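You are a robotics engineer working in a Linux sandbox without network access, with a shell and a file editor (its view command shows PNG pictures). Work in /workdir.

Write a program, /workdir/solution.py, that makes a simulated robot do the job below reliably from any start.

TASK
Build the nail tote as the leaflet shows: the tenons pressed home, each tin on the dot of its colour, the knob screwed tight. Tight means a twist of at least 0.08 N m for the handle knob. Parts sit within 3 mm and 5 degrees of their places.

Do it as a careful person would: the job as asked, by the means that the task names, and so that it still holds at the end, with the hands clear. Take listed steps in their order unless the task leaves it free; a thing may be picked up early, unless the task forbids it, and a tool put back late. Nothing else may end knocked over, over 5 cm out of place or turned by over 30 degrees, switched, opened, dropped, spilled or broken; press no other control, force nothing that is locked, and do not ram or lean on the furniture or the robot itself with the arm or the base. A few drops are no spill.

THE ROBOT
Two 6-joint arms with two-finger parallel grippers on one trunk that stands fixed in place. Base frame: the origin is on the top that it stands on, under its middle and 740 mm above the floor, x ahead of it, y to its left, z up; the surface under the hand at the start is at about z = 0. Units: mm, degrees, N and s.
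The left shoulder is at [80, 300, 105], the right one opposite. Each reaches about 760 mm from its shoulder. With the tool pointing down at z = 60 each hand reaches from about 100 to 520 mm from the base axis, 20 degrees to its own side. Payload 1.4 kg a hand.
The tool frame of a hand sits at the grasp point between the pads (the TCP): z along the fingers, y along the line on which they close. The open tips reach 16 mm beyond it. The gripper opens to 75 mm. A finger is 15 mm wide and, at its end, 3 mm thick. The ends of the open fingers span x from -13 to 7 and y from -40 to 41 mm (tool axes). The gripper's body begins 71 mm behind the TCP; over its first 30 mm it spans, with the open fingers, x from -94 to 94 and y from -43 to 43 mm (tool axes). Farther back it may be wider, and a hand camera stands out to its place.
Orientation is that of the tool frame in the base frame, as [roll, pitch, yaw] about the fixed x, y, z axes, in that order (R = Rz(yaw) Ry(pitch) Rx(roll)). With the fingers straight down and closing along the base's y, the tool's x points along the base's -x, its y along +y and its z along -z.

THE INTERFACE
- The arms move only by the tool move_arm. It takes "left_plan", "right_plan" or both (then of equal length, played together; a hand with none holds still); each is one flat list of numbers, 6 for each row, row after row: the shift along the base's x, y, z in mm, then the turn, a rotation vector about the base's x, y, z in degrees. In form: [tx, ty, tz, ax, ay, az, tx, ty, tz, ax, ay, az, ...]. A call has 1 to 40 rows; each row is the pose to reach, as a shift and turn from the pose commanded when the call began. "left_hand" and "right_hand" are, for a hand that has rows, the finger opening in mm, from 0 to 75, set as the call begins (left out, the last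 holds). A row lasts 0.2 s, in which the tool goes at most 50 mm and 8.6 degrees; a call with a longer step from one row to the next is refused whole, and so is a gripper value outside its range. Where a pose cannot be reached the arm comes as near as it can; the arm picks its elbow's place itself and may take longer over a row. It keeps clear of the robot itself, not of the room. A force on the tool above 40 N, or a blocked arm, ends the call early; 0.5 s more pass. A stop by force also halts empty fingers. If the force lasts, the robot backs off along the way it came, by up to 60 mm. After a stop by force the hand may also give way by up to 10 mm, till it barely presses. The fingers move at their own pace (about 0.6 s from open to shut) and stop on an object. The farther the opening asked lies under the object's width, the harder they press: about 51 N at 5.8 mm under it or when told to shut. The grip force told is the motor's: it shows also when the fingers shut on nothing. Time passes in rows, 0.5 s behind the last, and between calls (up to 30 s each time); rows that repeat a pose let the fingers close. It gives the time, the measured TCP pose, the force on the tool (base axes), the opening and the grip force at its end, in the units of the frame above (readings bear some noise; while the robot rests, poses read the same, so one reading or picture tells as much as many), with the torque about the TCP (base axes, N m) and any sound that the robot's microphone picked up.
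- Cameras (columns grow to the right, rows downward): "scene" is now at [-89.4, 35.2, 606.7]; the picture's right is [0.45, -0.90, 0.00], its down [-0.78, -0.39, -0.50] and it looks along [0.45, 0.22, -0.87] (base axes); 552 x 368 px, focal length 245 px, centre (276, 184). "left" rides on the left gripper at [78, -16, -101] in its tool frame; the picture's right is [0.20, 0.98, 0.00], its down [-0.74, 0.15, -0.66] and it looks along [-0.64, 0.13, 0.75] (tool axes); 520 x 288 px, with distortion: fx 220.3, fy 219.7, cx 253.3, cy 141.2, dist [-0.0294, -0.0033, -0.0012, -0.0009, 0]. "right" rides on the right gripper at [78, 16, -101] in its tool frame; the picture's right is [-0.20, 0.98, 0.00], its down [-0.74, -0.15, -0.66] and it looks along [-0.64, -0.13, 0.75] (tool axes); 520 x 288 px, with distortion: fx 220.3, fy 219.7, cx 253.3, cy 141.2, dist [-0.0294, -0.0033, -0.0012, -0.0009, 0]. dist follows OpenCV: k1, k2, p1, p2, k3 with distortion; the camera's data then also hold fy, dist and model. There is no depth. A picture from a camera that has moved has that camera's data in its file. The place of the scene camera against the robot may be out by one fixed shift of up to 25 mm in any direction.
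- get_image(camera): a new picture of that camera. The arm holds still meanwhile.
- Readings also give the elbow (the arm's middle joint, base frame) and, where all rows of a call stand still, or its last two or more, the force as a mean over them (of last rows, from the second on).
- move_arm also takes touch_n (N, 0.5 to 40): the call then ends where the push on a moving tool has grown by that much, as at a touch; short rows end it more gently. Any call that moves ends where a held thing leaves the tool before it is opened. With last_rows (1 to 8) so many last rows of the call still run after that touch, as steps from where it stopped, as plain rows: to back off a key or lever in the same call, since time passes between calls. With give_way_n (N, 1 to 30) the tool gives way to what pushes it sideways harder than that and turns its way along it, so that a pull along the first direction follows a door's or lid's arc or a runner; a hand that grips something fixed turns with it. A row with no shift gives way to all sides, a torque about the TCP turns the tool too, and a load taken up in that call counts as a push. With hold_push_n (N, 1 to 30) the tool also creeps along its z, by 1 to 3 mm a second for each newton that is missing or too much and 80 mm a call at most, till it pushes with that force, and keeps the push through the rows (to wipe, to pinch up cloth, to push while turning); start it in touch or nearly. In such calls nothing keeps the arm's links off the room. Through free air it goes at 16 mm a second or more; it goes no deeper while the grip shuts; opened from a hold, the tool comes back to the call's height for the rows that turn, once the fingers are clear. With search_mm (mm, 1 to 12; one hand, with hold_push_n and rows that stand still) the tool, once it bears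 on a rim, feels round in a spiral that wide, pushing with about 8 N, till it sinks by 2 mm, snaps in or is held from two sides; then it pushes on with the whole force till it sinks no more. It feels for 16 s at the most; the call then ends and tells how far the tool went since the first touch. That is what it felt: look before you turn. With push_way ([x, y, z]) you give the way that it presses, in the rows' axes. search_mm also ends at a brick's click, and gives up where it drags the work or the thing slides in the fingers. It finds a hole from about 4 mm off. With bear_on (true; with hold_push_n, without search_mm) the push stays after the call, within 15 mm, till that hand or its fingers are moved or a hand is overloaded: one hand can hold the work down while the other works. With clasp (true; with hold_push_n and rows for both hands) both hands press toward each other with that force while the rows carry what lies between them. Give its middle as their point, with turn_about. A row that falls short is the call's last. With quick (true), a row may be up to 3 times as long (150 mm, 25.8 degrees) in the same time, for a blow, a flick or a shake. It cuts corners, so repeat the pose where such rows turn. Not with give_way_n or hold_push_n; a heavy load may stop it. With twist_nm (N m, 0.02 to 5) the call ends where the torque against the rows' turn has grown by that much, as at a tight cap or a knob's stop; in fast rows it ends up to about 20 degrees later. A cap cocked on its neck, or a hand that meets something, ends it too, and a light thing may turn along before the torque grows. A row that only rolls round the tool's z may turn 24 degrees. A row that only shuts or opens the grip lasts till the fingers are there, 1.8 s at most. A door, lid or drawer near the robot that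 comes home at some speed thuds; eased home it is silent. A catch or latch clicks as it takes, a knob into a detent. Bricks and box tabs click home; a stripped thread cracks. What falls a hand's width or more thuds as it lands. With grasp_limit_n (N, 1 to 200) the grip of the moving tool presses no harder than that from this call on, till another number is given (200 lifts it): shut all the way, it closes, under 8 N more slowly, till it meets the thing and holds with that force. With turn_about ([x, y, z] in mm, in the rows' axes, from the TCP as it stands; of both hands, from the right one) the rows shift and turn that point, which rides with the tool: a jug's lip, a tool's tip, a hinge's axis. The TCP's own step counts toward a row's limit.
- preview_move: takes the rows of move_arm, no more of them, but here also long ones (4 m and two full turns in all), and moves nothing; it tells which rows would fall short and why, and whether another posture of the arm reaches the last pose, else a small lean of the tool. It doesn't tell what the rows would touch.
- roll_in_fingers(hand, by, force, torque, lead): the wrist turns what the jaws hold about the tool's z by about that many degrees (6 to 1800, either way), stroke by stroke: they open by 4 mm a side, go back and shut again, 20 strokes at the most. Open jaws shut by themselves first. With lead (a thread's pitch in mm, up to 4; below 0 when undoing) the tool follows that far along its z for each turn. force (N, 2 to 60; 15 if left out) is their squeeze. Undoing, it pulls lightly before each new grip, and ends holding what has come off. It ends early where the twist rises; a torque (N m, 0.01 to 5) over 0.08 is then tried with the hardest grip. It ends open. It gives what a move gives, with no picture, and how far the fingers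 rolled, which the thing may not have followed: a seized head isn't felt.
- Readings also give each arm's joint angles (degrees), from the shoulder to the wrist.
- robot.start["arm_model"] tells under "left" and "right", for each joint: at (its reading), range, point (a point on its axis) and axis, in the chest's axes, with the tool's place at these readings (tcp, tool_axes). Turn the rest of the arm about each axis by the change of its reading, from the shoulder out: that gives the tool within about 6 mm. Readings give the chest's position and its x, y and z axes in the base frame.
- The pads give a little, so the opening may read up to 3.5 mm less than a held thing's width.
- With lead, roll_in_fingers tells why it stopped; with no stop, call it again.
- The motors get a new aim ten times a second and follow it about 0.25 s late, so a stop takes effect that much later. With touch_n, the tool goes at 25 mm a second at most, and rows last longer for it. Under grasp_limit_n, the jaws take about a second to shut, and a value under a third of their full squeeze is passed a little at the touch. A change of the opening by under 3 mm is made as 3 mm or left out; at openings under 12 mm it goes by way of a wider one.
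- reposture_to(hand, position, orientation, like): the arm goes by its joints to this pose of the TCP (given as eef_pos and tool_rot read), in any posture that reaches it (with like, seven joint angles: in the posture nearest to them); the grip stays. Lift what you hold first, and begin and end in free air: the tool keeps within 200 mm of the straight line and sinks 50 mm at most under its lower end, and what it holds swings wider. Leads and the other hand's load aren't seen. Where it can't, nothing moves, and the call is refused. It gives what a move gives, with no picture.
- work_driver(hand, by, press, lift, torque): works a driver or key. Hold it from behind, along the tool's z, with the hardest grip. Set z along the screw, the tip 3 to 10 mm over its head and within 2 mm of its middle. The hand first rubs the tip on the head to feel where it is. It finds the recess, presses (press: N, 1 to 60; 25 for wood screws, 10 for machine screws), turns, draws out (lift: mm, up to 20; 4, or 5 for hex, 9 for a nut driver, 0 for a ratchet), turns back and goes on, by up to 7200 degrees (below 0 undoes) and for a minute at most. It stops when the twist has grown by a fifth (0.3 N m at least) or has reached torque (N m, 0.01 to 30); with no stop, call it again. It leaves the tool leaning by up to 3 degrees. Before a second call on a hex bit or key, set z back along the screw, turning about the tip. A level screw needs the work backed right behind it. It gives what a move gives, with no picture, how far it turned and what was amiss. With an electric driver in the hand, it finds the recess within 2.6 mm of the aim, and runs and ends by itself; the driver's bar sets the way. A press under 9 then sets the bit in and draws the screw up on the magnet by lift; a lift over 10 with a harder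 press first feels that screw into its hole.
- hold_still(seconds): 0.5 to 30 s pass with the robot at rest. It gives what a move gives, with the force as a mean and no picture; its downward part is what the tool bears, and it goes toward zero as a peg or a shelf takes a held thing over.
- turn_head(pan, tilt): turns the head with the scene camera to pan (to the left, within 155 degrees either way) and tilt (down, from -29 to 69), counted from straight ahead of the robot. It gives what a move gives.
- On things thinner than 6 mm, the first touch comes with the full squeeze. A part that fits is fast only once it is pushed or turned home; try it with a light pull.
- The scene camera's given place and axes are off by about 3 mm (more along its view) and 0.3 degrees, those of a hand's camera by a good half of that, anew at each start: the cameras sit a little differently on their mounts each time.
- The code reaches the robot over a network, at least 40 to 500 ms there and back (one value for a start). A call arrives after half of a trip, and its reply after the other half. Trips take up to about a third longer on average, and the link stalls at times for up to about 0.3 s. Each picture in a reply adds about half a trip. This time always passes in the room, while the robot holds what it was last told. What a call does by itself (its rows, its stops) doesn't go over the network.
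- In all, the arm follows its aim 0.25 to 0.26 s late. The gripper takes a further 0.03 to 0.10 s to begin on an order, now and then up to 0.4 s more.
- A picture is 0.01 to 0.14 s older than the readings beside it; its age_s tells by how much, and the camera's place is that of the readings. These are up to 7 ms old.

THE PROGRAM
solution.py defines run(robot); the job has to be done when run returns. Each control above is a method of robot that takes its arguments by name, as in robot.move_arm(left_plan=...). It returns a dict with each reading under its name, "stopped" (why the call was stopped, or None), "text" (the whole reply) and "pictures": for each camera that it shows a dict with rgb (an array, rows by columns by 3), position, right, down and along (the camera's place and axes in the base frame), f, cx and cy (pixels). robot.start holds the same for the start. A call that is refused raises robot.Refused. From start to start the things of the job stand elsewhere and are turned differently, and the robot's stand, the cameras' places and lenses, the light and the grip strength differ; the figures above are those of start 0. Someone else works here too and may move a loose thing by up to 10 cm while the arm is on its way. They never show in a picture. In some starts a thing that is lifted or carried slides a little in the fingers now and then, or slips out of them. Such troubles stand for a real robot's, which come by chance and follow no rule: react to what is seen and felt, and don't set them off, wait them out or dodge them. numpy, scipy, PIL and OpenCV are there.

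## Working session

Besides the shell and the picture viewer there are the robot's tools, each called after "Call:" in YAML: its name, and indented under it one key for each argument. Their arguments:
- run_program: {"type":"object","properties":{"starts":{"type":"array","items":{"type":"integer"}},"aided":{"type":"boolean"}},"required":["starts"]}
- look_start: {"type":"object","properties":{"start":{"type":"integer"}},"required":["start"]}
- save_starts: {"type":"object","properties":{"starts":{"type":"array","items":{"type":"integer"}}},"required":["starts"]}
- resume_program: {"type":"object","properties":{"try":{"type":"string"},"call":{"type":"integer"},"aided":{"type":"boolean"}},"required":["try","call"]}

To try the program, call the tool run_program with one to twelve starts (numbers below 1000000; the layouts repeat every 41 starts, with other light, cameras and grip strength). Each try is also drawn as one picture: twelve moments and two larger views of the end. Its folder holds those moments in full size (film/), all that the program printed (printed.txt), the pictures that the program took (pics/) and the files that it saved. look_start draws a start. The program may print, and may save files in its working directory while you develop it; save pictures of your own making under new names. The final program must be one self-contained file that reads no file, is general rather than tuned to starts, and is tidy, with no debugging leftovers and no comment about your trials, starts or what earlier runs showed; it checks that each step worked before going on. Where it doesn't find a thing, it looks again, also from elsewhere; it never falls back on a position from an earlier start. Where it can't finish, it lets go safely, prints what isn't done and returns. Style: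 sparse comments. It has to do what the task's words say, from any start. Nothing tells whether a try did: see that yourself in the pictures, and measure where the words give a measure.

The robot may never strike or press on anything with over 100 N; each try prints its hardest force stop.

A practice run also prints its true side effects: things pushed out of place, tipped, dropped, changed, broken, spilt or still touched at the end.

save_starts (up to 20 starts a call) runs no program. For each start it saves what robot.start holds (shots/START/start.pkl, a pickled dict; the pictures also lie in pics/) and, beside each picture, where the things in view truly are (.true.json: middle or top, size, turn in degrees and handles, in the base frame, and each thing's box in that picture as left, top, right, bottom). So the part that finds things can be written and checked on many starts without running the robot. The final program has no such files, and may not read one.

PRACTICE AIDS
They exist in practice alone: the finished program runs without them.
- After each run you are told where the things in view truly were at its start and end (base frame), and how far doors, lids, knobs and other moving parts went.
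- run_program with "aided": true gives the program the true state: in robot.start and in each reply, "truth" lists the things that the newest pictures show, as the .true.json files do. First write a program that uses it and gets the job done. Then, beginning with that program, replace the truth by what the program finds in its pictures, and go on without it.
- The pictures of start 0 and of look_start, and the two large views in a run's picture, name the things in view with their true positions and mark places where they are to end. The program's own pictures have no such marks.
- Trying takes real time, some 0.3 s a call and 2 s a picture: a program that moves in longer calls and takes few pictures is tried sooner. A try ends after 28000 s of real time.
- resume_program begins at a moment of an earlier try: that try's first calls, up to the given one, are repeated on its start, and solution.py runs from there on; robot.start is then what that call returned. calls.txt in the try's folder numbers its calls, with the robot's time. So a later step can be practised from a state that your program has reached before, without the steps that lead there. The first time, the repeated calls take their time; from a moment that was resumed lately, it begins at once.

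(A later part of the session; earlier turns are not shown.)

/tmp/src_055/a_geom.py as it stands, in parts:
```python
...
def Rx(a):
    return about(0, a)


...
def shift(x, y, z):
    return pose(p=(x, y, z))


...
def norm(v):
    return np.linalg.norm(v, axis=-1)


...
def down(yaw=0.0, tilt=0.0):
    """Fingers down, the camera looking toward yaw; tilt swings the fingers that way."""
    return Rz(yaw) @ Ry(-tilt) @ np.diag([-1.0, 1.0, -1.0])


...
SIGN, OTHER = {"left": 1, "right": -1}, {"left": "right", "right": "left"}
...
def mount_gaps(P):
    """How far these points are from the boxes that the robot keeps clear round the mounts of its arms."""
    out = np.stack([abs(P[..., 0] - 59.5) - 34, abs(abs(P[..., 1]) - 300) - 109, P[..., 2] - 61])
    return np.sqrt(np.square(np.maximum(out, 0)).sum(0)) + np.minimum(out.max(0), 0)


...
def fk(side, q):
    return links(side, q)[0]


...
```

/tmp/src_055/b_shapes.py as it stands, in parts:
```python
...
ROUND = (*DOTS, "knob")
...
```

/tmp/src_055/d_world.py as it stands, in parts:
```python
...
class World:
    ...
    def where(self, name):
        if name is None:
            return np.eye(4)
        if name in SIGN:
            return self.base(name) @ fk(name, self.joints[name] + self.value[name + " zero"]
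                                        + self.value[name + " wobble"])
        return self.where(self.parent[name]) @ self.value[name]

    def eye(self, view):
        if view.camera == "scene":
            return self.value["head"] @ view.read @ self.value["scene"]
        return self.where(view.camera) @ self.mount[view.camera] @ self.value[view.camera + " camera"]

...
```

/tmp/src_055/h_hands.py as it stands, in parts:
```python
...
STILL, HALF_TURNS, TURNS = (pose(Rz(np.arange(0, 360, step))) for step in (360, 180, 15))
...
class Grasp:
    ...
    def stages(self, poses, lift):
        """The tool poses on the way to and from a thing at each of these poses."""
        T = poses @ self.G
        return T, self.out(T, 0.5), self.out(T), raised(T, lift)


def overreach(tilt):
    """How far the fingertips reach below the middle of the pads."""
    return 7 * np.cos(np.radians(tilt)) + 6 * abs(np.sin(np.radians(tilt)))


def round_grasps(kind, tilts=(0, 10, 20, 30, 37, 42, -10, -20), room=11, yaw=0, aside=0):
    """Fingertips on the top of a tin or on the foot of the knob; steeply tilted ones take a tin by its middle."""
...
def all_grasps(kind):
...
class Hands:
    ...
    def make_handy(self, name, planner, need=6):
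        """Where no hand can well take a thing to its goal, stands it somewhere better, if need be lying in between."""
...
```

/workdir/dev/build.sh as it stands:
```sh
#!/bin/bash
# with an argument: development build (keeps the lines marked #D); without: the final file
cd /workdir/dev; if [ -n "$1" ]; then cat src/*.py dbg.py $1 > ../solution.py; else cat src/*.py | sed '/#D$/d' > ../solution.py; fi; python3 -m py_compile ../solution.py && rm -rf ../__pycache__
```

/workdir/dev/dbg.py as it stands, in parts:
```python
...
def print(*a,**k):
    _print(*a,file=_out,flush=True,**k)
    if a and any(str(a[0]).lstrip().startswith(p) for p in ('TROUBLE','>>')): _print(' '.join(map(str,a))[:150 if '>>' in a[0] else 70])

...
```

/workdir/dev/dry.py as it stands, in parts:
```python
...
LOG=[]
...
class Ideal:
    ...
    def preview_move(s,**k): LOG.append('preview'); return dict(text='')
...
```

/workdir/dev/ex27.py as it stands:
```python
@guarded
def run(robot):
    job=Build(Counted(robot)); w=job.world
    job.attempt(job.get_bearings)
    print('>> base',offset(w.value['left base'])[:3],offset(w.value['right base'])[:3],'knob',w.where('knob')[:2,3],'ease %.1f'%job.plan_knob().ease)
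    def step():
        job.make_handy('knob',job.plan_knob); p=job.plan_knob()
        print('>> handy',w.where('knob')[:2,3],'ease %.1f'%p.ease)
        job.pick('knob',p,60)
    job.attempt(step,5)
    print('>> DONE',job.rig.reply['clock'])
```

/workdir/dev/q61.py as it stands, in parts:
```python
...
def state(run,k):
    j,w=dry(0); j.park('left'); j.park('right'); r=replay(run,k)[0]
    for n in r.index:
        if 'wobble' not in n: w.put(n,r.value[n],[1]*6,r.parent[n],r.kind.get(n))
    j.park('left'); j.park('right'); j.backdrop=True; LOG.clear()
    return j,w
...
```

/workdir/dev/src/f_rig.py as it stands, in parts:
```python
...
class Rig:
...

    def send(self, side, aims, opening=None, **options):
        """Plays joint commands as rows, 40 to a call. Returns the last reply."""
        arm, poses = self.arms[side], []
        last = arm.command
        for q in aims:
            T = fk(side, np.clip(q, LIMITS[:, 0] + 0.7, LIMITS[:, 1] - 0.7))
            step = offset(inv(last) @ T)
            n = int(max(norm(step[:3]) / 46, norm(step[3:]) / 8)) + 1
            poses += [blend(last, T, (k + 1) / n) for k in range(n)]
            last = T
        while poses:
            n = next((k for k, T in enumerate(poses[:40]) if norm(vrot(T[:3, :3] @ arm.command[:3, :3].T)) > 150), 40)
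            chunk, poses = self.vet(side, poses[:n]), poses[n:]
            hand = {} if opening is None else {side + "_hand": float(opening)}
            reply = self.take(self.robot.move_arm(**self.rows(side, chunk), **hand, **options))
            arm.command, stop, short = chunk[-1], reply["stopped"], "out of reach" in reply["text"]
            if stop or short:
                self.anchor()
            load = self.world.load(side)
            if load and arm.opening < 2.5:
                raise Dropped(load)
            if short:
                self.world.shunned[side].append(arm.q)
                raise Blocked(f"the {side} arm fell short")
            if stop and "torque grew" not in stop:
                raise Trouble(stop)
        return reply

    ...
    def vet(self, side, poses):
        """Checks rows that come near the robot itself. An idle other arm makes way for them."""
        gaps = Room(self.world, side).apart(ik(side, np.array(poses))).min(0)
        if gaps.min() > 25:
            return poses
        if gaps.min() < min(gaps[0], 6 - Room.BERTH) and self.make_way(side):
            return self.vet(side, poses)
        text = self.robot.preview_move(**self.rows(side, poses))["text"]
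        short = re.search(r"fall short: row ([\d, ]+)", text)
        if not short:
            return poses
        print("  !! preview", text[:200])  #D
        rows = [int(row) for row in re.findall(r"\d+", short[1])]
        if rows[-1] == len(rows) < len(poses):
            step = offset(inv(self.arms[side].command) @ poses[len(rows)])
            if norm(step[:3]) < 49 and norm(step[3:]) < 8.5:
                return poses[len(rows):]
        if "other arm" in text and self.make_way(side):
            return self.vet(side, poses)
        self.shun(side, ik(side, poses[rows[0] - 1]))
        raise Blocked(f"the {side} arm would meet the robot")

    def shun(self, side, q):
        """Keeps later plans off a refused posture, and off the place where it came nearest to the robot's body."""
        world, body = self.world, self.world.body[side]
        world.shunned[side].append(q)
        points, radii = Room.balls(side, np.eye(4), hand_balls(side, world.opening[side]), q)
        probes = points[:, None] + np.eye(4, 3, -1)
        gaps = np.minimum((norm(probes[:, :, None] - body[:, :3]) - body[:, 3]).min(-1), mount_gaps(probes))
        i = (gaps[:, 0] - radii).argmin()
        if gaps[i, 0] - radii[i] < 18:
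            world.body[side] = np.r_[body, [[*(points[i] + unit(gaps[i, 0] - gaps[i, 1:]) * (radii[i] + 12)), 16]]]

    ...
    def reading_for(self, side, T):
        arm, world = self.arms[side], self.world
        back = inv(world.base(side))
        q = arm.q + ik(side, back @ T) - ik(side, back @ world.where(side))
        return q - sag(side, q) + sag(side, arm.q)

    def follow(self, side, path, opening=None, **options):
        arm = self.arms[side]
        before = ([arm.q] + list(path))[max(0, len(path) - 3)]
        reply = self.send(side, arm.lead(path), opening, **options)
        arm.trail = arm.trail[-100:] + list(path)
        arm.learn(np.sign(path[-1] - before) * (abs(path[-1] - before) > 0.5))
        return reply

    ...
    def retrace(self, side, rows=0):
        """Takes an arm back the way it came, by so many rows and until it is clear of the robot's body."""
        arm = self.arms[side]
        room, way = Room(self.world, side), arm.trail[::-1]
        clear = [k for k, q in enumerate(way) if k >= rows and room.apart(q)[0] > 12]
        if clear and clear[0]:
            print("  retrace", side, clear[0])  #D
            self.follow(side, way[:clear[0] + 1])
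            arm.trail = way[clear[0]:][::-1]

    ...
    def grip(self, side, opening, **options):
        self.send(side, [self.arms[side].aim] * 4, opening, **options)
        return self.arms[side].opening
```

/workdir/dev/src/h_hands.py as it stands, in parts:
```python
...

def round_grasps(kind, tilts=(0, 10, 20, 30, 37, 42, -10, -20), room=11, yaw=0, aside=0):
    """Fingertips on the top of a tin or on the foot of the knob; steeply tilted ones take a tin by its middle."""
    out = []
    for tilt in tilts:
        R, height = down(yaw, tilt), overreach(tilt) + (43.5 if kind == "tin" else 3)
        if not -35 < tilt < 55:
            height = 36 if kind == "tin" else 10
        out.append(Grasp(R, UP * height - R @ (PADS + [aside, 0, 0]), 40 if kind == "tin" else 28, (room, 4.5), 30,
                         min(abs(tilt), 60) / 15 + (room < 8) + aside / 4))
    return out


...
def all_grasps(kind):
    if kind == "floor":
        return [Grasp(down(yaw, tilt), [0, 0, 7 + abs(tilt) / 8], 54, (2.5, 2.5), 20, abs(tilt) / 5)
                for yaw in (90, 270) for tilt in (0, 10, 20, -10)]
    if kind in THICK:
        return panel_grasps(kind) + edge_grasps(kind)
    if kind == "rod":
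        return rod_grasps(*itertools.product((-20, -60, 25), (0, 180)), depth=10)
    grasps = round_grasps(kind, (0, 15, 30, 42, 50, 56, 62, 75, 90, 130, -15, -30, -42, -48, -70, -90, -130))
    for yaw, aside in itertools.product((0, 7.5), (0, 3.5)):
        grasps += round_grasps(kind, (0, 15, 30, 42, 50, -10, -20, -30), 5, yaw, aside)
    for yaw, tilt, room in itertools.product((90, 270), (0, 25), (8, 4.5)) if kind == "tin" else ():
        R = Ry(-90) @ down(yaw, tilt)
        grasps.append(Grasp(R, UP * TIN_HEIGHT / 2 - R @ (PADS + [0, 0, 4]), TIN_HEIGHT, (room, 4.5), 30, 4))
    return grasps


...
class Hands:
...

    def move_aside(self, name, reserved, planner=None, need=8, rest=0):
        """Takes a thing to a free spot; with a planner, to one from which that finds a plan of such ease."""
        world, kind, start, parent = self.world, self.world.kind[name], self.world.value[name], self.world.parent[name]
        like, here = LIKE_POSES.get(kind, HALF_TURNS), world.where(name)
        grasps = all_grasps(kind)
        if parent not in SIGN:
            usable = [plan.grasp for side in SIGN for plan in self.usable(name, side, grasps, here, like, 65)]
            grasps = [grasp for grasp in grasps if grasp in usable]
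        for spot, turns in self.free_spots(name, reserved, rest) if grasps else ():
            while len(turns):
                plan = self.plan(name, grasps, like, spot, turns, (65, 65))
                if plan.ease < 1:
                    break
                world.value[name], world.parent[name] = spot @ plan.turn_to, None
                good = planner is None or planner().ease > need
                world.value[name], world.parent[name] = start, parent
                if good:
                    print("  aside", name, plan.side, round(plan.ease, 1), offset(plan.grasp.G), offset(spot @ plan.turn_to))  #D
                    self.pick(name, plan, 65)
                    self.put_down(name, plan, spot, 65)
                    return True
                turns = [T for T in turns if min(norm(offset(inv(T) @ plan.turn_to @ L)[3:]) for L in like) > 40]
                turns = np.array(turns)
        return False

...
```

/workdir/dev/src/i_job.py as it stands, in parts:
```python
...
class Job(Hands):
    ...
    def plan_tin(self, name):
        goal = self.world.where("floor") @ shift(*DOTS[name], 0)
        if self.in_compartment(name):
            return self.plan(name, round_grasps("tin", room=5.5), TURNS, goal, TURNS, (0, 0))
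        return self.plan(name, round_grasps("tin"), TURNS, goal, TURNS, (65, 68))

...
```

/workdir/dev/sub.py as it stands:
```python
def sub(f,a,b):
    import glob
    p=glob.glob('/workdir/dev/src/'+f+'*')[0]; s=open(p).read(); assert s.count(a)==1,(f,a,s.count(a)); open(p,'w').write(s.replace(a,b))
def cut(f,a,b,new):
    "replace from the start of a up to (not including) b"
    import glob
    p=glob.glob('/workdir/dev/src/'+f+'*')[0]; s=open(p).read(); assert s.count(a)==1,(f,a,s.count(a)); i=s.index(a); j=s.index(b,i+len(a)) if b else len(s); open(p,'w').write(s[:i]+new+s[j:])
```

```bash
cd /workdir/dev; cat > _e.py <<'E'
from sub import *
sub('f_rig','''    def send(self, side, aims, opening=None, **options):
        """Plays joint commands as rows, 40 to a call. Returns the last reply."""''','''    def send(self, side, aims, opening=None, exact=True, **options):
        """Plays joint commands as rows, 40 to a call; unless exact, they may fall short. Returns the last reply."""''')
sub('f_rig','''            chunk, poses = self.vet(side, poses[:n]), poses[n:]
''','''            chunk, poses = self.vet(side, poses[:n]) if exact else poses[:n], poses[n:]
''')
sub('f_rig','''            if short:
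                self.world.shunned''','''            if short and exact:
                self.world.shunned''')
sub('f_rig','''        text = self.robot.preview_move(**self.rows(side, poses))["text"]
        short = re.search(r"fall short: row ([\\d, ]+)", text)
        if not short:
            return poses
        print("  !! preview", text[:200])  #D
        rows = [int(row) for row in re.findall(r"\\d+", short[1])]
''','''        rows, text = self.preview(side, poses)
        if not rows:
            return poses
        print("  !! preview", text[:200])  #D
''')
sub('f_rig','''    def shun(self, side, q):''','''    def preview(self, side, poses):
        """The numbers of the rows that would fall short, and the robot's words."""
        text = self.robot.preview_move(**self.rows(side, poses))["text"]
        short = re.search(r"fall short: row ([\\d, ]+)", text)
        return [int(row) for row in re.findall(r"\\d+", short[1] if short else "")], text

    def leeway(self, side, stages):
        """How far (15 mm at most) the robot lets the tool stray from the first stage, reached through the others."""
        Q = [self.reading_for(side, T) for T in stages[::-1]]
        poses = list(fk(side, np.r_[np.linspace(self.arms[side].aim, Q[0], 7)[1:], Q[1:]]))
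        probes = [shift(*r * way) @ poses[-1] for r in range(3, 16, 3) for way in np.r_[-np.eye(3), np.eye(2, 3)]]
        rows = [row - len(poses) - 1 for row in self.preview(side, poses + probes)[0] if row > 5]
        return min(rows, default=len(probes)) // 5 * 3

    def shun(self, side, q):''')
sub('f_rig','''            self.follow(side, way[:clear[0] + 1])''','''            self.follow(side, way[:clear[0] + 1], exact=False)''')
sub('h_hands','''room=11, yaw=0, aside=0):''','''room=11, yaw=0, aside=0, lean=0):''')
sub('h_hands','''        R, height = down(yaw, tilt), overreach(tilt) + (43.5 if kind == "tin" else 3)
''','''        R, height = down(yaw, tilt) @ Rx(lean), overreach(tilt) + (43.5 if kind == "tin" else 3 + abs(lean) / 4)
''')
sub('h_hands','''(room < 8) + aside / 4))''','''(room < 8) + aside / 4 + abs(lean) / 10))''')
sub('h_hands','''    for yaw, aside in itertools.product((0, 7.5), (0, 3.5)):
        grasps += round_grasps(kind, (0, 15, 30, 42, 50, -10, -20, -30), 5, yaw, aside)
''','''    for yaw, (aside, lean) in itertools.product((0, 7.5), ((0, 0), (3.5, 0), (1.5, 15), (1.5, -15))):
        grasps += round_grasps(kind, (0, 15, 30, 42, 50, -10, -20, -30), 5, yaw, aside, lean)
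''')
sub('h_hands','''    def move_aside(self, name, reserved, planner=None, need=8, rest=0):''','''    def roomiest(self, name, plans):
        """Close to the robot's body: the hand and the grasps that its own check leaves most room."""
        here, tried = self.world.where(name), []
        for plan in sorted(plans, key=lambda plan: -plan.score)[:70]:
            grasp = copy.copy(plan.grasp)
            grasp.G = plan.turn_from @ grasp.G
            if abs(self.rig.arms[plan.side].opening - grasp.openings[0]) > 4:
                self.rig.grip(plan.side, grasp.openings[0])
            tried.append((self.rig.leeway(plan.side, grasp.stages(here, 65)) + plan.score, plan.side, grasp))
        best, side, _ = max(tried, key=lambda t: t[0])
        print("  roomiest", len(plans), *["%s%.0f/%.0f" % (s[0], v - p.score, p.ease) for (v, s, _), p in zip(tried, sorted(plans, key=lambda plan: -plan.score))])  #D
        return [side], [grasp for score, hand, grasp in tried if hand == side and score > best - 1]

    def move_aside(self, name, reserved, planner=None, need=8, rest=0):''')
sub('h_hands','''        grasps = all_grasps(kind)
        if parent not in SIGN:
            usable = [plan.grasp for side in SIGN for plan in self.usable(name, side, grasps, here, like, 65)]
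            grasps = [grasp for grasp in grasps if grasp in usable]
''','''        grasps, sides, turns_from = all_grasps(kind), ("right", "left"), like
        if parent not in SIGN:
            plans = [plan for side in SIGN for plan in self.usable(name, side, grasps, here, like, 65)]
            grasps = [grasp for grasp in grasps if any(plan.grasp is grasp for plan in plans)]
            if plans and name in ROUND and max(plan.ease for plan in plans) < 11 and here[0, 3] < 180:
                (sides, grasps), turns_from = self.roomiest(name, plans), STILL
''')
sub('h_hands','''                plan = self.plan(name, grasps, like, spot, turns, (65, 65))''','''                plan = self.plan(name, grasps, turns_from, spot, turns, (65, 65), sides)''')
E
python3 _e.py; ./build.sh ex27.py; cat > q77.py <<'E'
from q61 import *
for run,k,name in (('054_start52',145,'red'),('054_start66',219,'knob'),('056_start97',22,'knob')):
    j,w=state(run,k); t0=time.time()
    j.make_handy(name,(lambda:j.plan_tin(name)) if name!='knob' else j.plan_knob); print([l[:300] for l in LOG if l!='preview'],time.time()-t0)
E
OMP_NUM_THREADS=1 timeout 500 python3 q77.py
```

```text
['  roomiest 4 r15/2 r15/2 r15/3 r15/1', '  aside red right 2.1 [ -0.39   1.45  59.5  109.58 142.8    0.  ] [ 220. -120.    0.    0.    0.  105.]', '  pick red right [  0.39   0.89 -22.27] [ 0.1   0.15 -0.01] [ 0.1   0.15 -0.01] 2.1', '  put red [-0.14  0.17 -1.46 -0.01 -0.03  0.01]'] 0.6839776039123535
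['  roomiest 35 r15/6 r15/6 r15/4 r15/5 r15/5 r15/2 r15/4 r15/3 r15/5 r15/5 r15/3 r15/4 r15/5 r15/2 r15/2 r15/3 r15/3 r15/2 r15/5 r15/4 r15/3 r15/4 r15/4 r15/2 r15/4 r15/2 r15/2 r15/1 r15/2 r15/2 r15/3 r15/2 r15/2 r15/2 r15/1', '  aside knob right 5.7 [  1.3    0.75  19.   173.87  46.59   0.  ] [ 240. -160.    0.    0.    0. -165.]', '  pick knob right [ -0.66  -0.02 -23.7 ] [-0.08 -0.27 -0.53] [-0.08 -0.27 -0.53] 5.7', '  put knob [-0.66  0.08 -0.99  0.01  0.2  -0.01]'] 1.9964776039123535
['  roomiest 66 l15/5 l15/5 l15/4 l15/5 l15/2 l15/4 l15/2 l15/5 l15/4 l15/5 l15/4 l15/5 l15/4 l15/5 l15/2 l15/5 r15/4 l15/3 l15/4 l15/4 l15/2 l15/4 r15/5 l15/2 l15/4 l15/3 l15/4 l15/5 l15/5 l15/2 l15/1 r15/4 l15/4 l15/2 l15/2 l15/3 l15/3 l15/2 l15/4 l15/3 r15/3 r15/3 l15/3 l15/3 l15/2 l15/2 l15/1 l15/', '  aside knob left 4.7 [  -0.85   -0.23   20.4  -175.04  -23.04  -23.04] [ 240. -160.    0.    0.    0.  -15.]', '  pick knob left [  2.21   1.49 -22.45] [ 1.03 -0.89  0.04] [ 1.03 -0.89  0.04] 4.7', '  put knob [-0.04  0.48 -1.79  0.07  0.09  0.05]'] 1.1143028736114502
```

```bash
cd /workdir/dev; cat > _e.py <<'E'
from sub import *
sub('h_hands','''            if plans and name in ROUND and max(plan.ease for plan in plans) < 11 and here[0, 3] < 180:
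''','''            cramped = mount_gaps(here[:3, 3]) < 75 or norm(here[:2, 3]) < 120
            if cramped and 0 < max((plan.ease for plan in plans), default=0) < 11:
''')
E
python3 _e.py; ./build.sh ex27.py
```

```text
(no output)
```

Call:
run_program:
  starts: [97,15,261,107,148,189,66,230]
  aided: true

```text
start 97: the program ran to its end; ended at 148 s after 180 calls; force stops 0; side effects: nt knob is still touched; picture: runs/058_start97/film.png
truly, at the start (base frame, mm): tote floor middle [250.0, 284.0, 7.0], turned 0.0 degrees; long divider middle [435.0, 240.0, 24.0], turned -90.0 degrees; tote side middle [475.0, 240.0, 24.0], turned -90.0 degrees; tote side middle [515.0, 240.0, 24.0], turned -90.0 degrees; red nail tin middle [316.0, 128.0, 29.0], turned -157.0 degrees; yellow nail tin middle [452.0, 45.0, 29.0], turned 73.0 degrees; blue nail tin middle [378.0, -95.0, 29.0], turned -174.0 degrees; white nail tin middle [74.0, 66.0, 29.0], turned 57.0 degrees; black nail tin middle [237.0, 120.0, 29.0], turned 49.0 degrees; orange nail tin middle [292.0, 31.0, 29.0], turned -64.0 degrees; handle rod middle [459.0, 490.0, 22.0], turned 0.0 degrees; cross divider middle [310.0, 447.0, 30.0], turned -90.0 degrees; cross divider middle [310.0, 489.0, 30.0], turned -90.0 degrees; tote end middle [310.0, 531.0, 87.0], turned -90.0 degrees; tote end middle [310.0, 573.0, 87.0], turned -90.0 degrees; handle knob middle [11.0, 190.0, 11.0], turned -61.0 degrees
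truly, at the end (base frame, mm): tote floor middle [250.0, 284.0, 7.0], turned 0.0 degrees; long divider middle [435.0, 240.0, 24.0], turned -90.0 degrees; tote side middle [475.0, 240.0, 24.0], turned -90.0 degrees; tote side middle [515.0, 240.0, 24.0], turned -90.0 degrees; red nail tin middle [316.0, 128.0, 29.0], turned -157.0 degrees; yellow nail tin middle [452.0, 45.0, 29.0], turned 73.0 degrees; blue nail tin middle [378.0, -95.0, 29.0], turned -174.0 degrees; white nail tin middle [74.0, 66.0, 29.0], turned 57.0 degrees; black nail tin middle [237.0, 120.0, 29.0], turned 49.0 degrees; orange nail tin middle [292.0, 31.0, 29.0], turned -64.0 degrees; handle rod middle [459.0, 490.0, 22.0], turned 0.0 degrees; cross divider middle [310.0, 447.0, 30.0], turned -90.0 degrees; cross divider middle [310.0, 489.0, 30.0], turned -90.0 degrees; tote end middle [310.0, 531.0, 87.0], turned -90.0 degrees; tote end middle [310.0, 573.0, 87.0], turned -90.0 degrees; handle knob middle [238.0, -166.0, 70.0], turned -104.0 degrees
>> base [-3.6  5.8  0.3] [7.2 5.5 0.7] knob [ 12.2 198.6] ease -7.4
  TROUBLE the left arm cannot stand there 23 [('step', 2944), ('make_h
>> handy [ 238.8 -161.6] ease 23.1
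>> DONE 147.7

start 15: the program ran to its end; ended at 146 s after 143 calls; force stops 0; side effects: nt knob is still touched; picture: runs/058_start15/film.png
truly, at the start (base frame, mm): tote floor middle [250.0, 284.0, 7.0], turned 0.0 degrees; long divider middle [435.0, 240.0, 24.0], turned -90.0 degrees; tote side middle [475.0, 240.0, 24.0], turned -90.0 degrees; tote side middle [515.0, 240.0, 24.0], turned -90.0 degrees; red nail tin middle [316.0, 128.0, 29.0], turned -157.0 degrees; yellow nail tin middle [452.0, 45.0, 29.0], turned 73.0 degrees; blue nail tin middle [378.0, -95.0, 29.0], turned -174.0 degrees; white nail tin middle [74.0, 66.0, 29.0], turned 57.0 degrees; black nail tin middle [237.0, 120.0, 29.0], turned 49.0 degrees; orange nail tin middle [292.0, 31.0, 29.0], turned -64.0 degrees; handle rod middle [459.0, 490.0, 22.0], turned 0.0 degrees; cross divider middle [310.0, 447.0, 30.0], turned -90.0 degrees; cross divider middle [310.0, 489.0, 30.0], turned -90.0 degrees; tote end middle [310.0, 531.0, 87.0], turned -90.0 degrees; tote end middle [310.0, 573.0, 87.0], turned -90.0 degrees; handle knob middle [11.0, 190.0, 11.0], turned -61.0 degrees
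truly, at the end (base frame, mm): tote floor middle [250.0, 284.0, 7.0], turned 0.0 degrees; long divider middle [435.0, 240.0, 24.0], turned -90.0 degrees; tote side middle [475.0, 240.0, 24.0], turned -90.0 degrees; tote side middle [515.0, 240.0, 24.0], turned -90.0 degrees; red nail tin middle [316.0, 128.0, 29.0], turned -157.0 degrees; yellow nail tin middle [452.0, 45.0, 29.0], turned 73.0 degrees; blue nail tin middle [378.0, -95.0, 29.0], turned -174.0 degrees; white nail tin middle [74.0, 66.0, 29.0], turned 57.0 degrees; black nail tin middle [237.0, 120.0, 29.0], turned 49.0 degrees; orange nail tin middle [292.0, 31.0, 29.0], turned -64.0 degrees; handle rod middle [459.0, 490.0, 22.0], turned 0.0 degrees; cross divider middle [310.0, 447.0, 30.0], turned -90.0 degrees; cross divider middle [310.0, 489.0, 30.0], turned -90.0 degrees; tote end middle [310.0, 531.0, 87.0], turned -90.0 degrees; tote end middle [310.0, 573.0, 87.0], turned -90.0 degrees; handle knob middle [235.0, -134.0, 71.0], turned 106.0 degrees
>> base [-4.2 -7.1 -0.5] [ 4.2 -6.7 -0.1] knob [  9.7 185.1] ease -6.8
>> handy [ 238.7 -136.8] ease 23.1
>> DONE 145.9

start 261: the program ran to its end; ended at 214 s after 208 calls; force stops 0; side effects: nt knob is still touched; picture: runs/058_start261/film.png
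truly, at the start (base frame, mm): tote floor middle [250.0, 284.0, 7.0], turned 0.0 degrees; long divider middle [435.0, 240.0, 24.0], turned -90.0 degrees; tote side middle [475.0, 240.0, 24.0], turned -90.0 degrees; tote side middle [515.0, 240.0, 24.0], turned -90.0 degrees; red nail tin middle [316.0, 128.0, 29.0], turned -157.0 degrees; yellow nail tin middle [452.0, 45.0, 29.0], turned 73.0 degrees; blue nail tin middle [378.0, -95.0, 29.0], turned -174.0 degrees; white nail tin middle [74.0, 66.0, 29.0], turned 57.0 degrees; black nail tin middle [237.0, 120.0, 29.0], turned 49.0 degrees; orange nail tin middle [292.0, 31.0, 29.0], turned -64.0 degrees; handle rod middle [459.0, 490.0, 22.0], turned 0.0 degrees; cross divider middle [310.0, 447.0, 30.0], turned -90.0 degrees; cross divider middle [310.0, 489.0, 30.0], turned -90.0 degrees; tote end middle [310.0, 531.0, 87.0], turned -90.0 degrees; tote end middle [310.0, 573.0, 87.0], turned -90.0 degrees; handle knob middle [11.0, 190.0, 11.0], turned -61.0 degrees
truly, at the end (base frame, mm): tote floor middle [250.0, 284.0, 7.0], turned 0.0 degrees; long divider middle [435.0, 240.0, 24.0], turned -90.0 degrees; tote side middle [475.0, 240.0, 24.0], turned -90.0 degrees; tote side middle [515.0, 240.0, 24.0], turned -90.0 degrees; red nail tin middle [316.0, 128.0, 29.0], turned -157.0 degrees; yellow nail tin middle [452.0, 45.0, 29.0], turned 73.0 degrees; blue nail tin middle [378.0, -95.0, 29.0], turned -174.0 degrees; white nail tin middle [74.0, 66.0, 29.0], turned 57.0 degrees; black nail tin middle [237.0, 120.0, 29.0], turned 49.0 degrees; orange nail tin middle [292.0, 31.0, 29.0], turned -64.0 degrees; handle rod middle [459.0, 490.0, 22.0], turned 0.0 degrees; cross divider middle [310.0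, 447.0, 30.0], turned -90.0 degrees; cross divider middle [310.0, 489.0, 30.0], turned -90.0 degrees; tote end middle [310.0, 531.0, 87.0], turned -90.0 degrees; tote end middle [310.0, 573.0, 87.0], turned -90.0 degrees; handle knob middle [236.0, -158.0, 69.0], turned 94.0 degrees
>> base [-11.    2.9   0.2] [1.2 2.3 0.3] knob [  4.3 193.8] ease -7.4
  TROUBLE the left arm cannot stand there 23 [('step', 2944), ('make_h
>> handy [ 234.8 -155.1] ease 23.1
>> DONE 213.6

start 107: the program ran to its end; ended at 107 s after 102 calls; force stops 0; side effects: nt knob is still touched; picture: runs/058_start107/film.png
truly, at the start (base frame, mm): tote floor middle [310.0, 270.0, 7.0], turned -90.0 degrees; long divider middle [435.0, 240.0, 24.0], turned -90.0 degrees; tote side middle [475.0, 240.0, 24.0], turned -90.0 degrees; tote side middle [515.0, 240.0, 24.0], turned -90.0 degrees; red nail tin middle [466.0, 75.0, 29.0], turned -117.0 degrees; yellow nail tin middle [160.0, 348.0, 29.0], turned -38.0 degrees; blue nail tin middle [272.0, 68.0, 29.0], turned -162.0 degrees; white nail tin middle [359.0, 75.0, 29.0], turned -41.0 degrees; black nail tin middle [351.0, -89.0, 29.0], turned 75.0 degrees; orange nail tin middle [142.0, 153.0, 29.0], turned -140.0 degrees; handle rod middle [459.0, 490.0, 22.0], turned 0.0 degrees; cross divider middle [310.0, 447.0, 30.0], turned -90.0 degrees; cross divider middle [310.0, 489.0, 30.0], turned -90.0 degrees; tote end middle [310.0, 531.0, 87.0], turned -90.0 degrees; tote end middle [310.0, 573.0, 87.0], turned -90.0 degrees; handle knob middle [38.0, 172.0, 11.0], turned 54.0 degrees
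truly, at the end (base frame, mm): tote floor middle [310.0, 270.0, 7.0], turned -90.0 degrees; long divider middle [435.0, 240.0, 24.0], turned -90.0 degrees; tote side middle [475.0, 240.0, 24.0], turned -90.0 degrees; tote side middle [515.0, 240.0, 24.0], turned -90.0 degrees; red nail tin middle [466.0, 75.0, 29.0], turned -117.0 degrees; yellow nail tin middle [160.0, 348.0, 29.0], turned -38.0 degrees; blue nail tin middle [272.0, 68.0, 29.0], turned -162.0 degrees; white nail tin middle [359.0, 75.0, 29.0], turned -41.0 degrees; black nail tin middle [351.0, -89.0, 29.0], turned 75.0 degrees; orange nail tin middle [142.0, 153.0, 29.0], turned -140.0 degrees; handle rod middle [459.0, 490.0, 22.0], turned 0.0 degrees; cross divider middle [310.0, 447.0, 30.0], turned -90.0 degrees; cross divider middle [310.0, 489.0, 30.0], turned -90.0 degrees; tote end middle [310.0, 531.0, 87.0], turned -90.0 degrees; tote end middle [310.0, 573.0, 87.0], turned -90.0 degrees; handle knob middle [240.0, -153.0, 70.0], turned 53.0 degrees
>> base [-20.9  -5.8  -1.1] [  8.9 -10.1   0. ] knob [ 37.4 162.5] ease 4.8
>> handy [ 241.5 -160.8] ease 23.1
>> DONE 106.5

start 148: the program ran to its end; ended at 95 s after 88 calls; force stops 0; side effects: nt knob is still touched; picture: runs/058_start148/film.png
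truly, at the start (base frame, mm): tote floor middle [310.0, 270.0, 7.0], turned -90.0 degrees; long divider middle [435.0, 240.0, 24.0], turned -90.0 degrees; tote side middle [475.0, 240.0, 24.0], turned -90.0 degrees; tote side middle [515.0, 240.0, 24.0], turned -90.0 degrees; red nail tin middle [466.0, 75.0, 29.0], turned -117.0 degrees; yellow nail tin middle [160.0, 348.0, 29.0], turned -38.0 degrees; blue nail tin middle [272.0, 68.0, 29.0], turned -162.0 degrees; white nail tin middle [359.0, 75.0, 29.0], turned -41.0 degrees; black nail tin middle [351.0, -89.0, 29.0], turned 75.0 degrees; orange nail tin middle [142.0, 153.0, 29.0], turned -140.0 degrees; handle rod middle [459.0, 490.0, 22.0], turned 0.0 degrees; cross divider middle [310.0, 447.0, 30.0], turned -90.0 degrees; cross divider middle [310.0, 489.0, 30.0], turned -90.0 degrees; tote end middle [310.0, 531.0, 87.0], turned -90.0 degrees; tote end middle [310.0, 573.0, 87.0], turned -90.0 degrees; handle knob middle [38.0, 172.0, 11.0], turned 54.0 degrees
truly, at the end (base frame, mm): tote floor middle [310.0, 270.0, 7.0], turned -90.0 degrees; long divider middle [435.0, 240.0, 24.0], turned -90.0 degrees; tote side middle [475.0, 240.0, 24.0], turned -90.0 degrees; tote side middle [515.0, 240.0, 24.0], turned -90.0 degrees; red nail tin middle [466.0, 75.0, 29.0], turned -117.0 degrees; yellow nail tin middle [160.0, 348.0, 29.0], turned -38.0 degrees; blue nail tin middle [272.0, 68.0, 29.0], turned -162.0 degrees; white nail tin middle [359.0, 75.0, 29.0], turned -41.0 degrees; black nail tin middle [351.0, -89.0, 29.0], turned 75.0 degrees; orange nail tin middle [142.0, 153.0, 29.0], turned -140.0 degrees; handle rod middle [459.0, 490.0, 22.0], turned 0.0 degrees; cross divider middle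 [310.0, 447.0, 30.0], turned -90.0 degrees; cross divider middle [310.0, 489.0, 30.0], turned -90.0 degrees; tote end middle [310.0, 531.0, 87.0], turned -90.0 degrees; tote end middle [310.0, 573.0, 87.0], turned -90.0 degrees; handle knob middle [40.0, 168.0, 69.0], turned 54.0 degrees
>> base [-24.1   9.7  -1.4] [1.5 4.9 0.5] knob [ 30.9 178.9] ease 4.9
  TROUBLE stopped in row 2 (right hand): the arm was blocked (hand on 
>> handy [ 35.1 180.3] ease 4.4
>> DONE 94.7

start 189: the program ran to its end; ended at 78 s after 84 calls; force stops 0; side effects: none; picture: runs/058_start189/film.png
truly, at the start (base frame, mm): tote floor middle [310.0, 270.0, 7.0], turned -90.0 degrees; long divider middle [435.0, 240.0, 24.0], turned -90.0 degrees; tote side middle [475.0, 240.0, 24.0], turned -90.0 degrees; tote side middle [515.0, 240.0, 24.0], turned -90.0 degrees; red nail tin middle [466.0, 75.0, 29.0], turned -117.0 degrees; yellow nail tin middle [160.0, 348.0, 29.0], turned -38.0 degrees; blue nail tin middle [272.0, 68.0, 29.0], turned -162.0 degrees; white nail tin middle [359.0, 75.0, 29.0], turned -41.0 degrees; black nail tin middle [351.0, -89.0, 29.0], turned 75.0 degrees; orange nail tin middle [142.0, 153.0, 29.0], turned -140.0 degrees; handle rod middle [459.0, 490.0, 22.0], turned 0.0 degrees; cross divider middle [310.0, 447.0, 30.0], turned -90.0 degrees; cross divider middle [310.0, 489.0, 30.0], turned -90.0 degrees; tote end middle [310.0, 531.0, 87.0], turned -90.0 degrees; tote end middle [310.0, 573.0, 87.0], turned -90.0 degrees; handle knob middle [38.0, 172.0, 11.0], turned 54.0 degrees
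truly, at the end (base frame, mm): tote floor middle [310.0, 270.0, 7.0], turned -90.0 degrees; long divider middle [435.0, 240.0, 24.0], turned -90.0 degrees; tote side middle [475.0, 240.0, 24.0], turned -90.0 degrees; tote side middle [515.0, 240.0, 24.0], turned -90.0 degrees; red nail tin middle [466.0, 75.0, 29.0], turned -117.0 degrees; yellow nail tin middle [160.0, 348.0, 29.0], turned -38.0 degrees; blue nail tin middle [272.0, 68.0, 29.0], turned -162.0 degrees; white nail tin middle [359.0, 75.0, 29.0], turned -41.0 degrees; black nail tin middle [351.0, -89.0, 29.0], turned 75.0 degrees; orange nail tin middle [142.0, 153.0, 29.0], turned -140.0 degrees; handle rod middle [459.0, 490.0, 22.0], turned 0.0 degrees; cross divider middle [310.0, 447.0, 30.0], turned -90.0 degrees; cross divider middle [310.0, 489.0, 30.0], turned -90.0 degrees; tote end middle [310.0, 531.0, 87.0], turned -90.0 degrees; tote end middle [310.0, 573.0, 87.0], turned -90.0 degrees; handle knob middle [38.0, 172.0, 11.0], turned 54.0 degrees
>> base [-14.1  12.4  -0.4] [15.2  5.3  0.5] knob [ 43.3 179.6] ease 4.8
  TROUBLE the right arm would meet the robot 25 [('step', 2944), ('mak
  TROUBLE the right arm would meet the robot 25 [('recover', 2726), ('
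  TROUBLE the right arm would meet the robot 25 [('recover', 2726), ('
  TROUBLE the right arm would meet the robot 25 [('recover', 2726), ('
  TROUBLE the right arm would meet the robot 25 [('recover', 2726), ('
CRASH Blocked('the right arm would meet the robot') [('follow', 1171), ('send', 2887), ('send', 1069), ('vet', 1108)]

start 66: the program ran to its end; ended at 155 s after 183 calls; force stops 0; side effects: none; picture: runs/058_start66/film.png
truly, at the start (base frame, mm): tote floor middle [310.0, 270.0, 7.0], turned -90.0 degrees; long divider middle [435.0, 240.0, 24.0], turned -90.0 degrees; tote side middle [475.0, 240.0, 24.0], turned -90.0 degrees; tote side middle [515.0, 240.0, 24.0], turned -90.0 degrees; red nail tin middle [466.0, 75.0, 29.0], turned -117.0 degrees; yellow nail tin middle [160.0, 348.0, 29.0], turned -38.0 degrees; blue nail tin middle [272.0, 68.0, 29.0], turned -162.0 degrees; white nail tin middle [359.0, 75.0, 29.0], turned -41.0 degrees; black nail tin middle [351.0, -89.0, 29.0], turned 75.0 degrees; orange nail tin middle [142.0, 153.0, 29.0], turned -140.0 degrees; handle rod middle [459.0, 490.0, 22.0], turned 0.0 degrees; cross divider middle [310.0, 447.0, 30.0], turned -90.0 degrees; cross divider middle [310.0, 489.0, 30.0], turned -90.0 degrees; tote end middle [310.0, 531.0, 87.0], turned -90.0 degrees; tote end middle [308.0, 573.0, 87.0], turned -90.0 degrees; handle knob middle [38.0, 172.0, 11.0], turned 54.0 degrees
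truly, at the end (base frame, mm): tote floor middle [310.0, 270.0, 7.0], turned -90.0 degrees; long divider middle [435.0, 240.0, 24.0], turned -90.0 degrees; tote side middle [475.0, 240.0, 24.0], turned -90.0 degrees; tote side middle [515.0, 240.0, 24.0], turned -90.0 degrees; red nail tin middle [466.0, 75.0, 29.0], turned -117.0 degrees; yellow nail tin middle [160.0, 348.0, 29.0], turned -38.0 degrees; blue nail tin middle [272.0, 68.0, 29.0], turned -162.0 degrees; white nail tin middle [359.0, 75.0, 29.0], turned -41.0 degrees; black nail tin middle [351.0, -89.0, 29.0], turned 75.0 degrees; orange nail tin middle [142.0, 153.0, 29.0], turned -140.0 degrees; handle rod middle [459.0, 490.0, 22.0], turned 0.0 degrees; cross divider middle [310.0, 447.0, 30.0], turned -90.0 degrees; cross divider middle [310.0, 489.0, 30.0], turned -90.0 degrees; tote end middle [310.0, 531.0, 87.0], turned -90.0 degrees; tote end middle [308.0, 573.0, 87.0], turned -90.0 degrees; handle knob middle [38.0, 172.0, 11.0], turned 54.0 degrees
>> base [-24.2  -3.5  -0.4] [ 1.  -9.5 -0.1] knob [ 32.4 163.2] ease 5.0
  TROUBLE the right arm fell short 25 [('step', 2944), ('make_handy', 
  TROUBLE the right arm would meet the robot 25 [('recover', 2726), ('
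  TROUBLE the right arm cannot stand there 26 [('step', 2944), ('make_
  TROUBLE the right arm would meet the robot 29 [('step', 2944), ('mak
  TROUBLE the right arm would meet the robot 32 [('step', 2944), ('mak
CRASH Blocked('the right arm would meet the robot') [('follow', 1171), ('send', 2887), ('send', 1069), ('vet', 1108)]

start 230: the program ran to its end; ended at 165 s after 180 calls; force stops 0; side effects: none; picture: runs/058_start230/film.png
truly, at the start (base frame, mm): tote floor middle [310.0, 270.0, 7.0], turned -90.0 degrees; long divider middle [435.0, 240.0, 24.0], turned -90.0 degrees; tote side middle [475.0, 240.0, 24.0], turned -90.0 degrees; tote side middle [515.0, 240.0, 24.0], turned -90.0 degrees; red nail tin middle [466.0, 75.0, 29.0], turned -117.0 degrees; yellow nail tin middle [160.0, 348.0, 29.0], turned -38.0 degrees; blue nail tin middle [272.0, 68.0, 29.0], turned -162.0 degrees; white nail tin middle [359.0, 75.0, 29.0], turned -41.0 degrees; black nail tin middle [351.0, -89.0, 29.0], turned 75.0 degrees; orange nail tin middle [142.0, 153.0, 29.0], turned -140.0 degrees; handle rod middle [459.0, 490.0, 22.0], turned 0.0 degrees; cross divider middle [310.0, 447.0, 30.0], turned -90.0 degrees; cross divider middle [310.0, 489.0, 30.0], turned -90.0 degrees; tote end middle [310.0, 531.0, 87.0], turned -90.0 degrees; tote end middle [310.0, 573.0, 87.0], turned -90.0 degrees; handle knob middle [38.0, 172.0, 11.0], turned 54.0 degrees
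truly, at the end (base frame, mm): tote floor middle [310.0, 270.0, 7.0], turned -90.0 degrees; long divider middle [435.0, 240.0, 24.0], turned -90.0 degrees; tote side middle [475.0, 240.0, 24.0], turned -90.0 degrees; tote side middle [515.0, 240.0, 24.0], turned -90.0 degrees; red nail tin middle [466.0, 75.0, 29.0], turned -117.0 degrees; yellow nail tin middle [160.0, 348.0, 29.0], turned -38.0 degrees; blue nail tin middle [272.0, 68.0, 29.0], turned -162.0 degrees; white nail tin middle [359.0, 75.0, 29.0], turned -41.0 degrees; black nail tin middle [351.0, -89.0, 29.0], turned 75.0 degrees; orange nail tin middle [142.0, 153.0, 29.0], turned -140.0 degrees; handle rod middle [459.0, 490.0, 22.0], turned 0.0 degrees; cross divider middle [310.0, 447.0, 30.0], turned -90.0 degrees; cross divider middle [310.0, 489.0, 30.0], turned -90.0 degrees; tote end middle [310.0, 531.0, 87.0], turned -90.0 degrees; tote end middle [310.0, 573.0, 87.0], turned -90.0 degrees; handle knob middle [38.0, 172.0, 11.0], turned 54.0 degrees
>> base [-33.3  -0.2  -0.4] [-10.2  -6.8   0. ] knob [ 20.4 165.5] ease 4.9
  TROUBLE the right arm would meet the robot 25 [('step', 2944), ('mak
  TROUBLE the right arm would meet the robot 25 [('recover', 2726), ('
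  TROUBLE the right arm would meet the robot 28 [('step', 2944), ('mak
  TROUBLE the right arm cannot stand there 29 [('step', 2944), ('make_
  TROUBLE the right arm would meet the robot 32 [('step', 2944), ('mak
CRASH Blocked('the right arm would meet the robot') [('follow', 1171), ('send', 2887), ('send', 1069), ('vet', 1108)]
```

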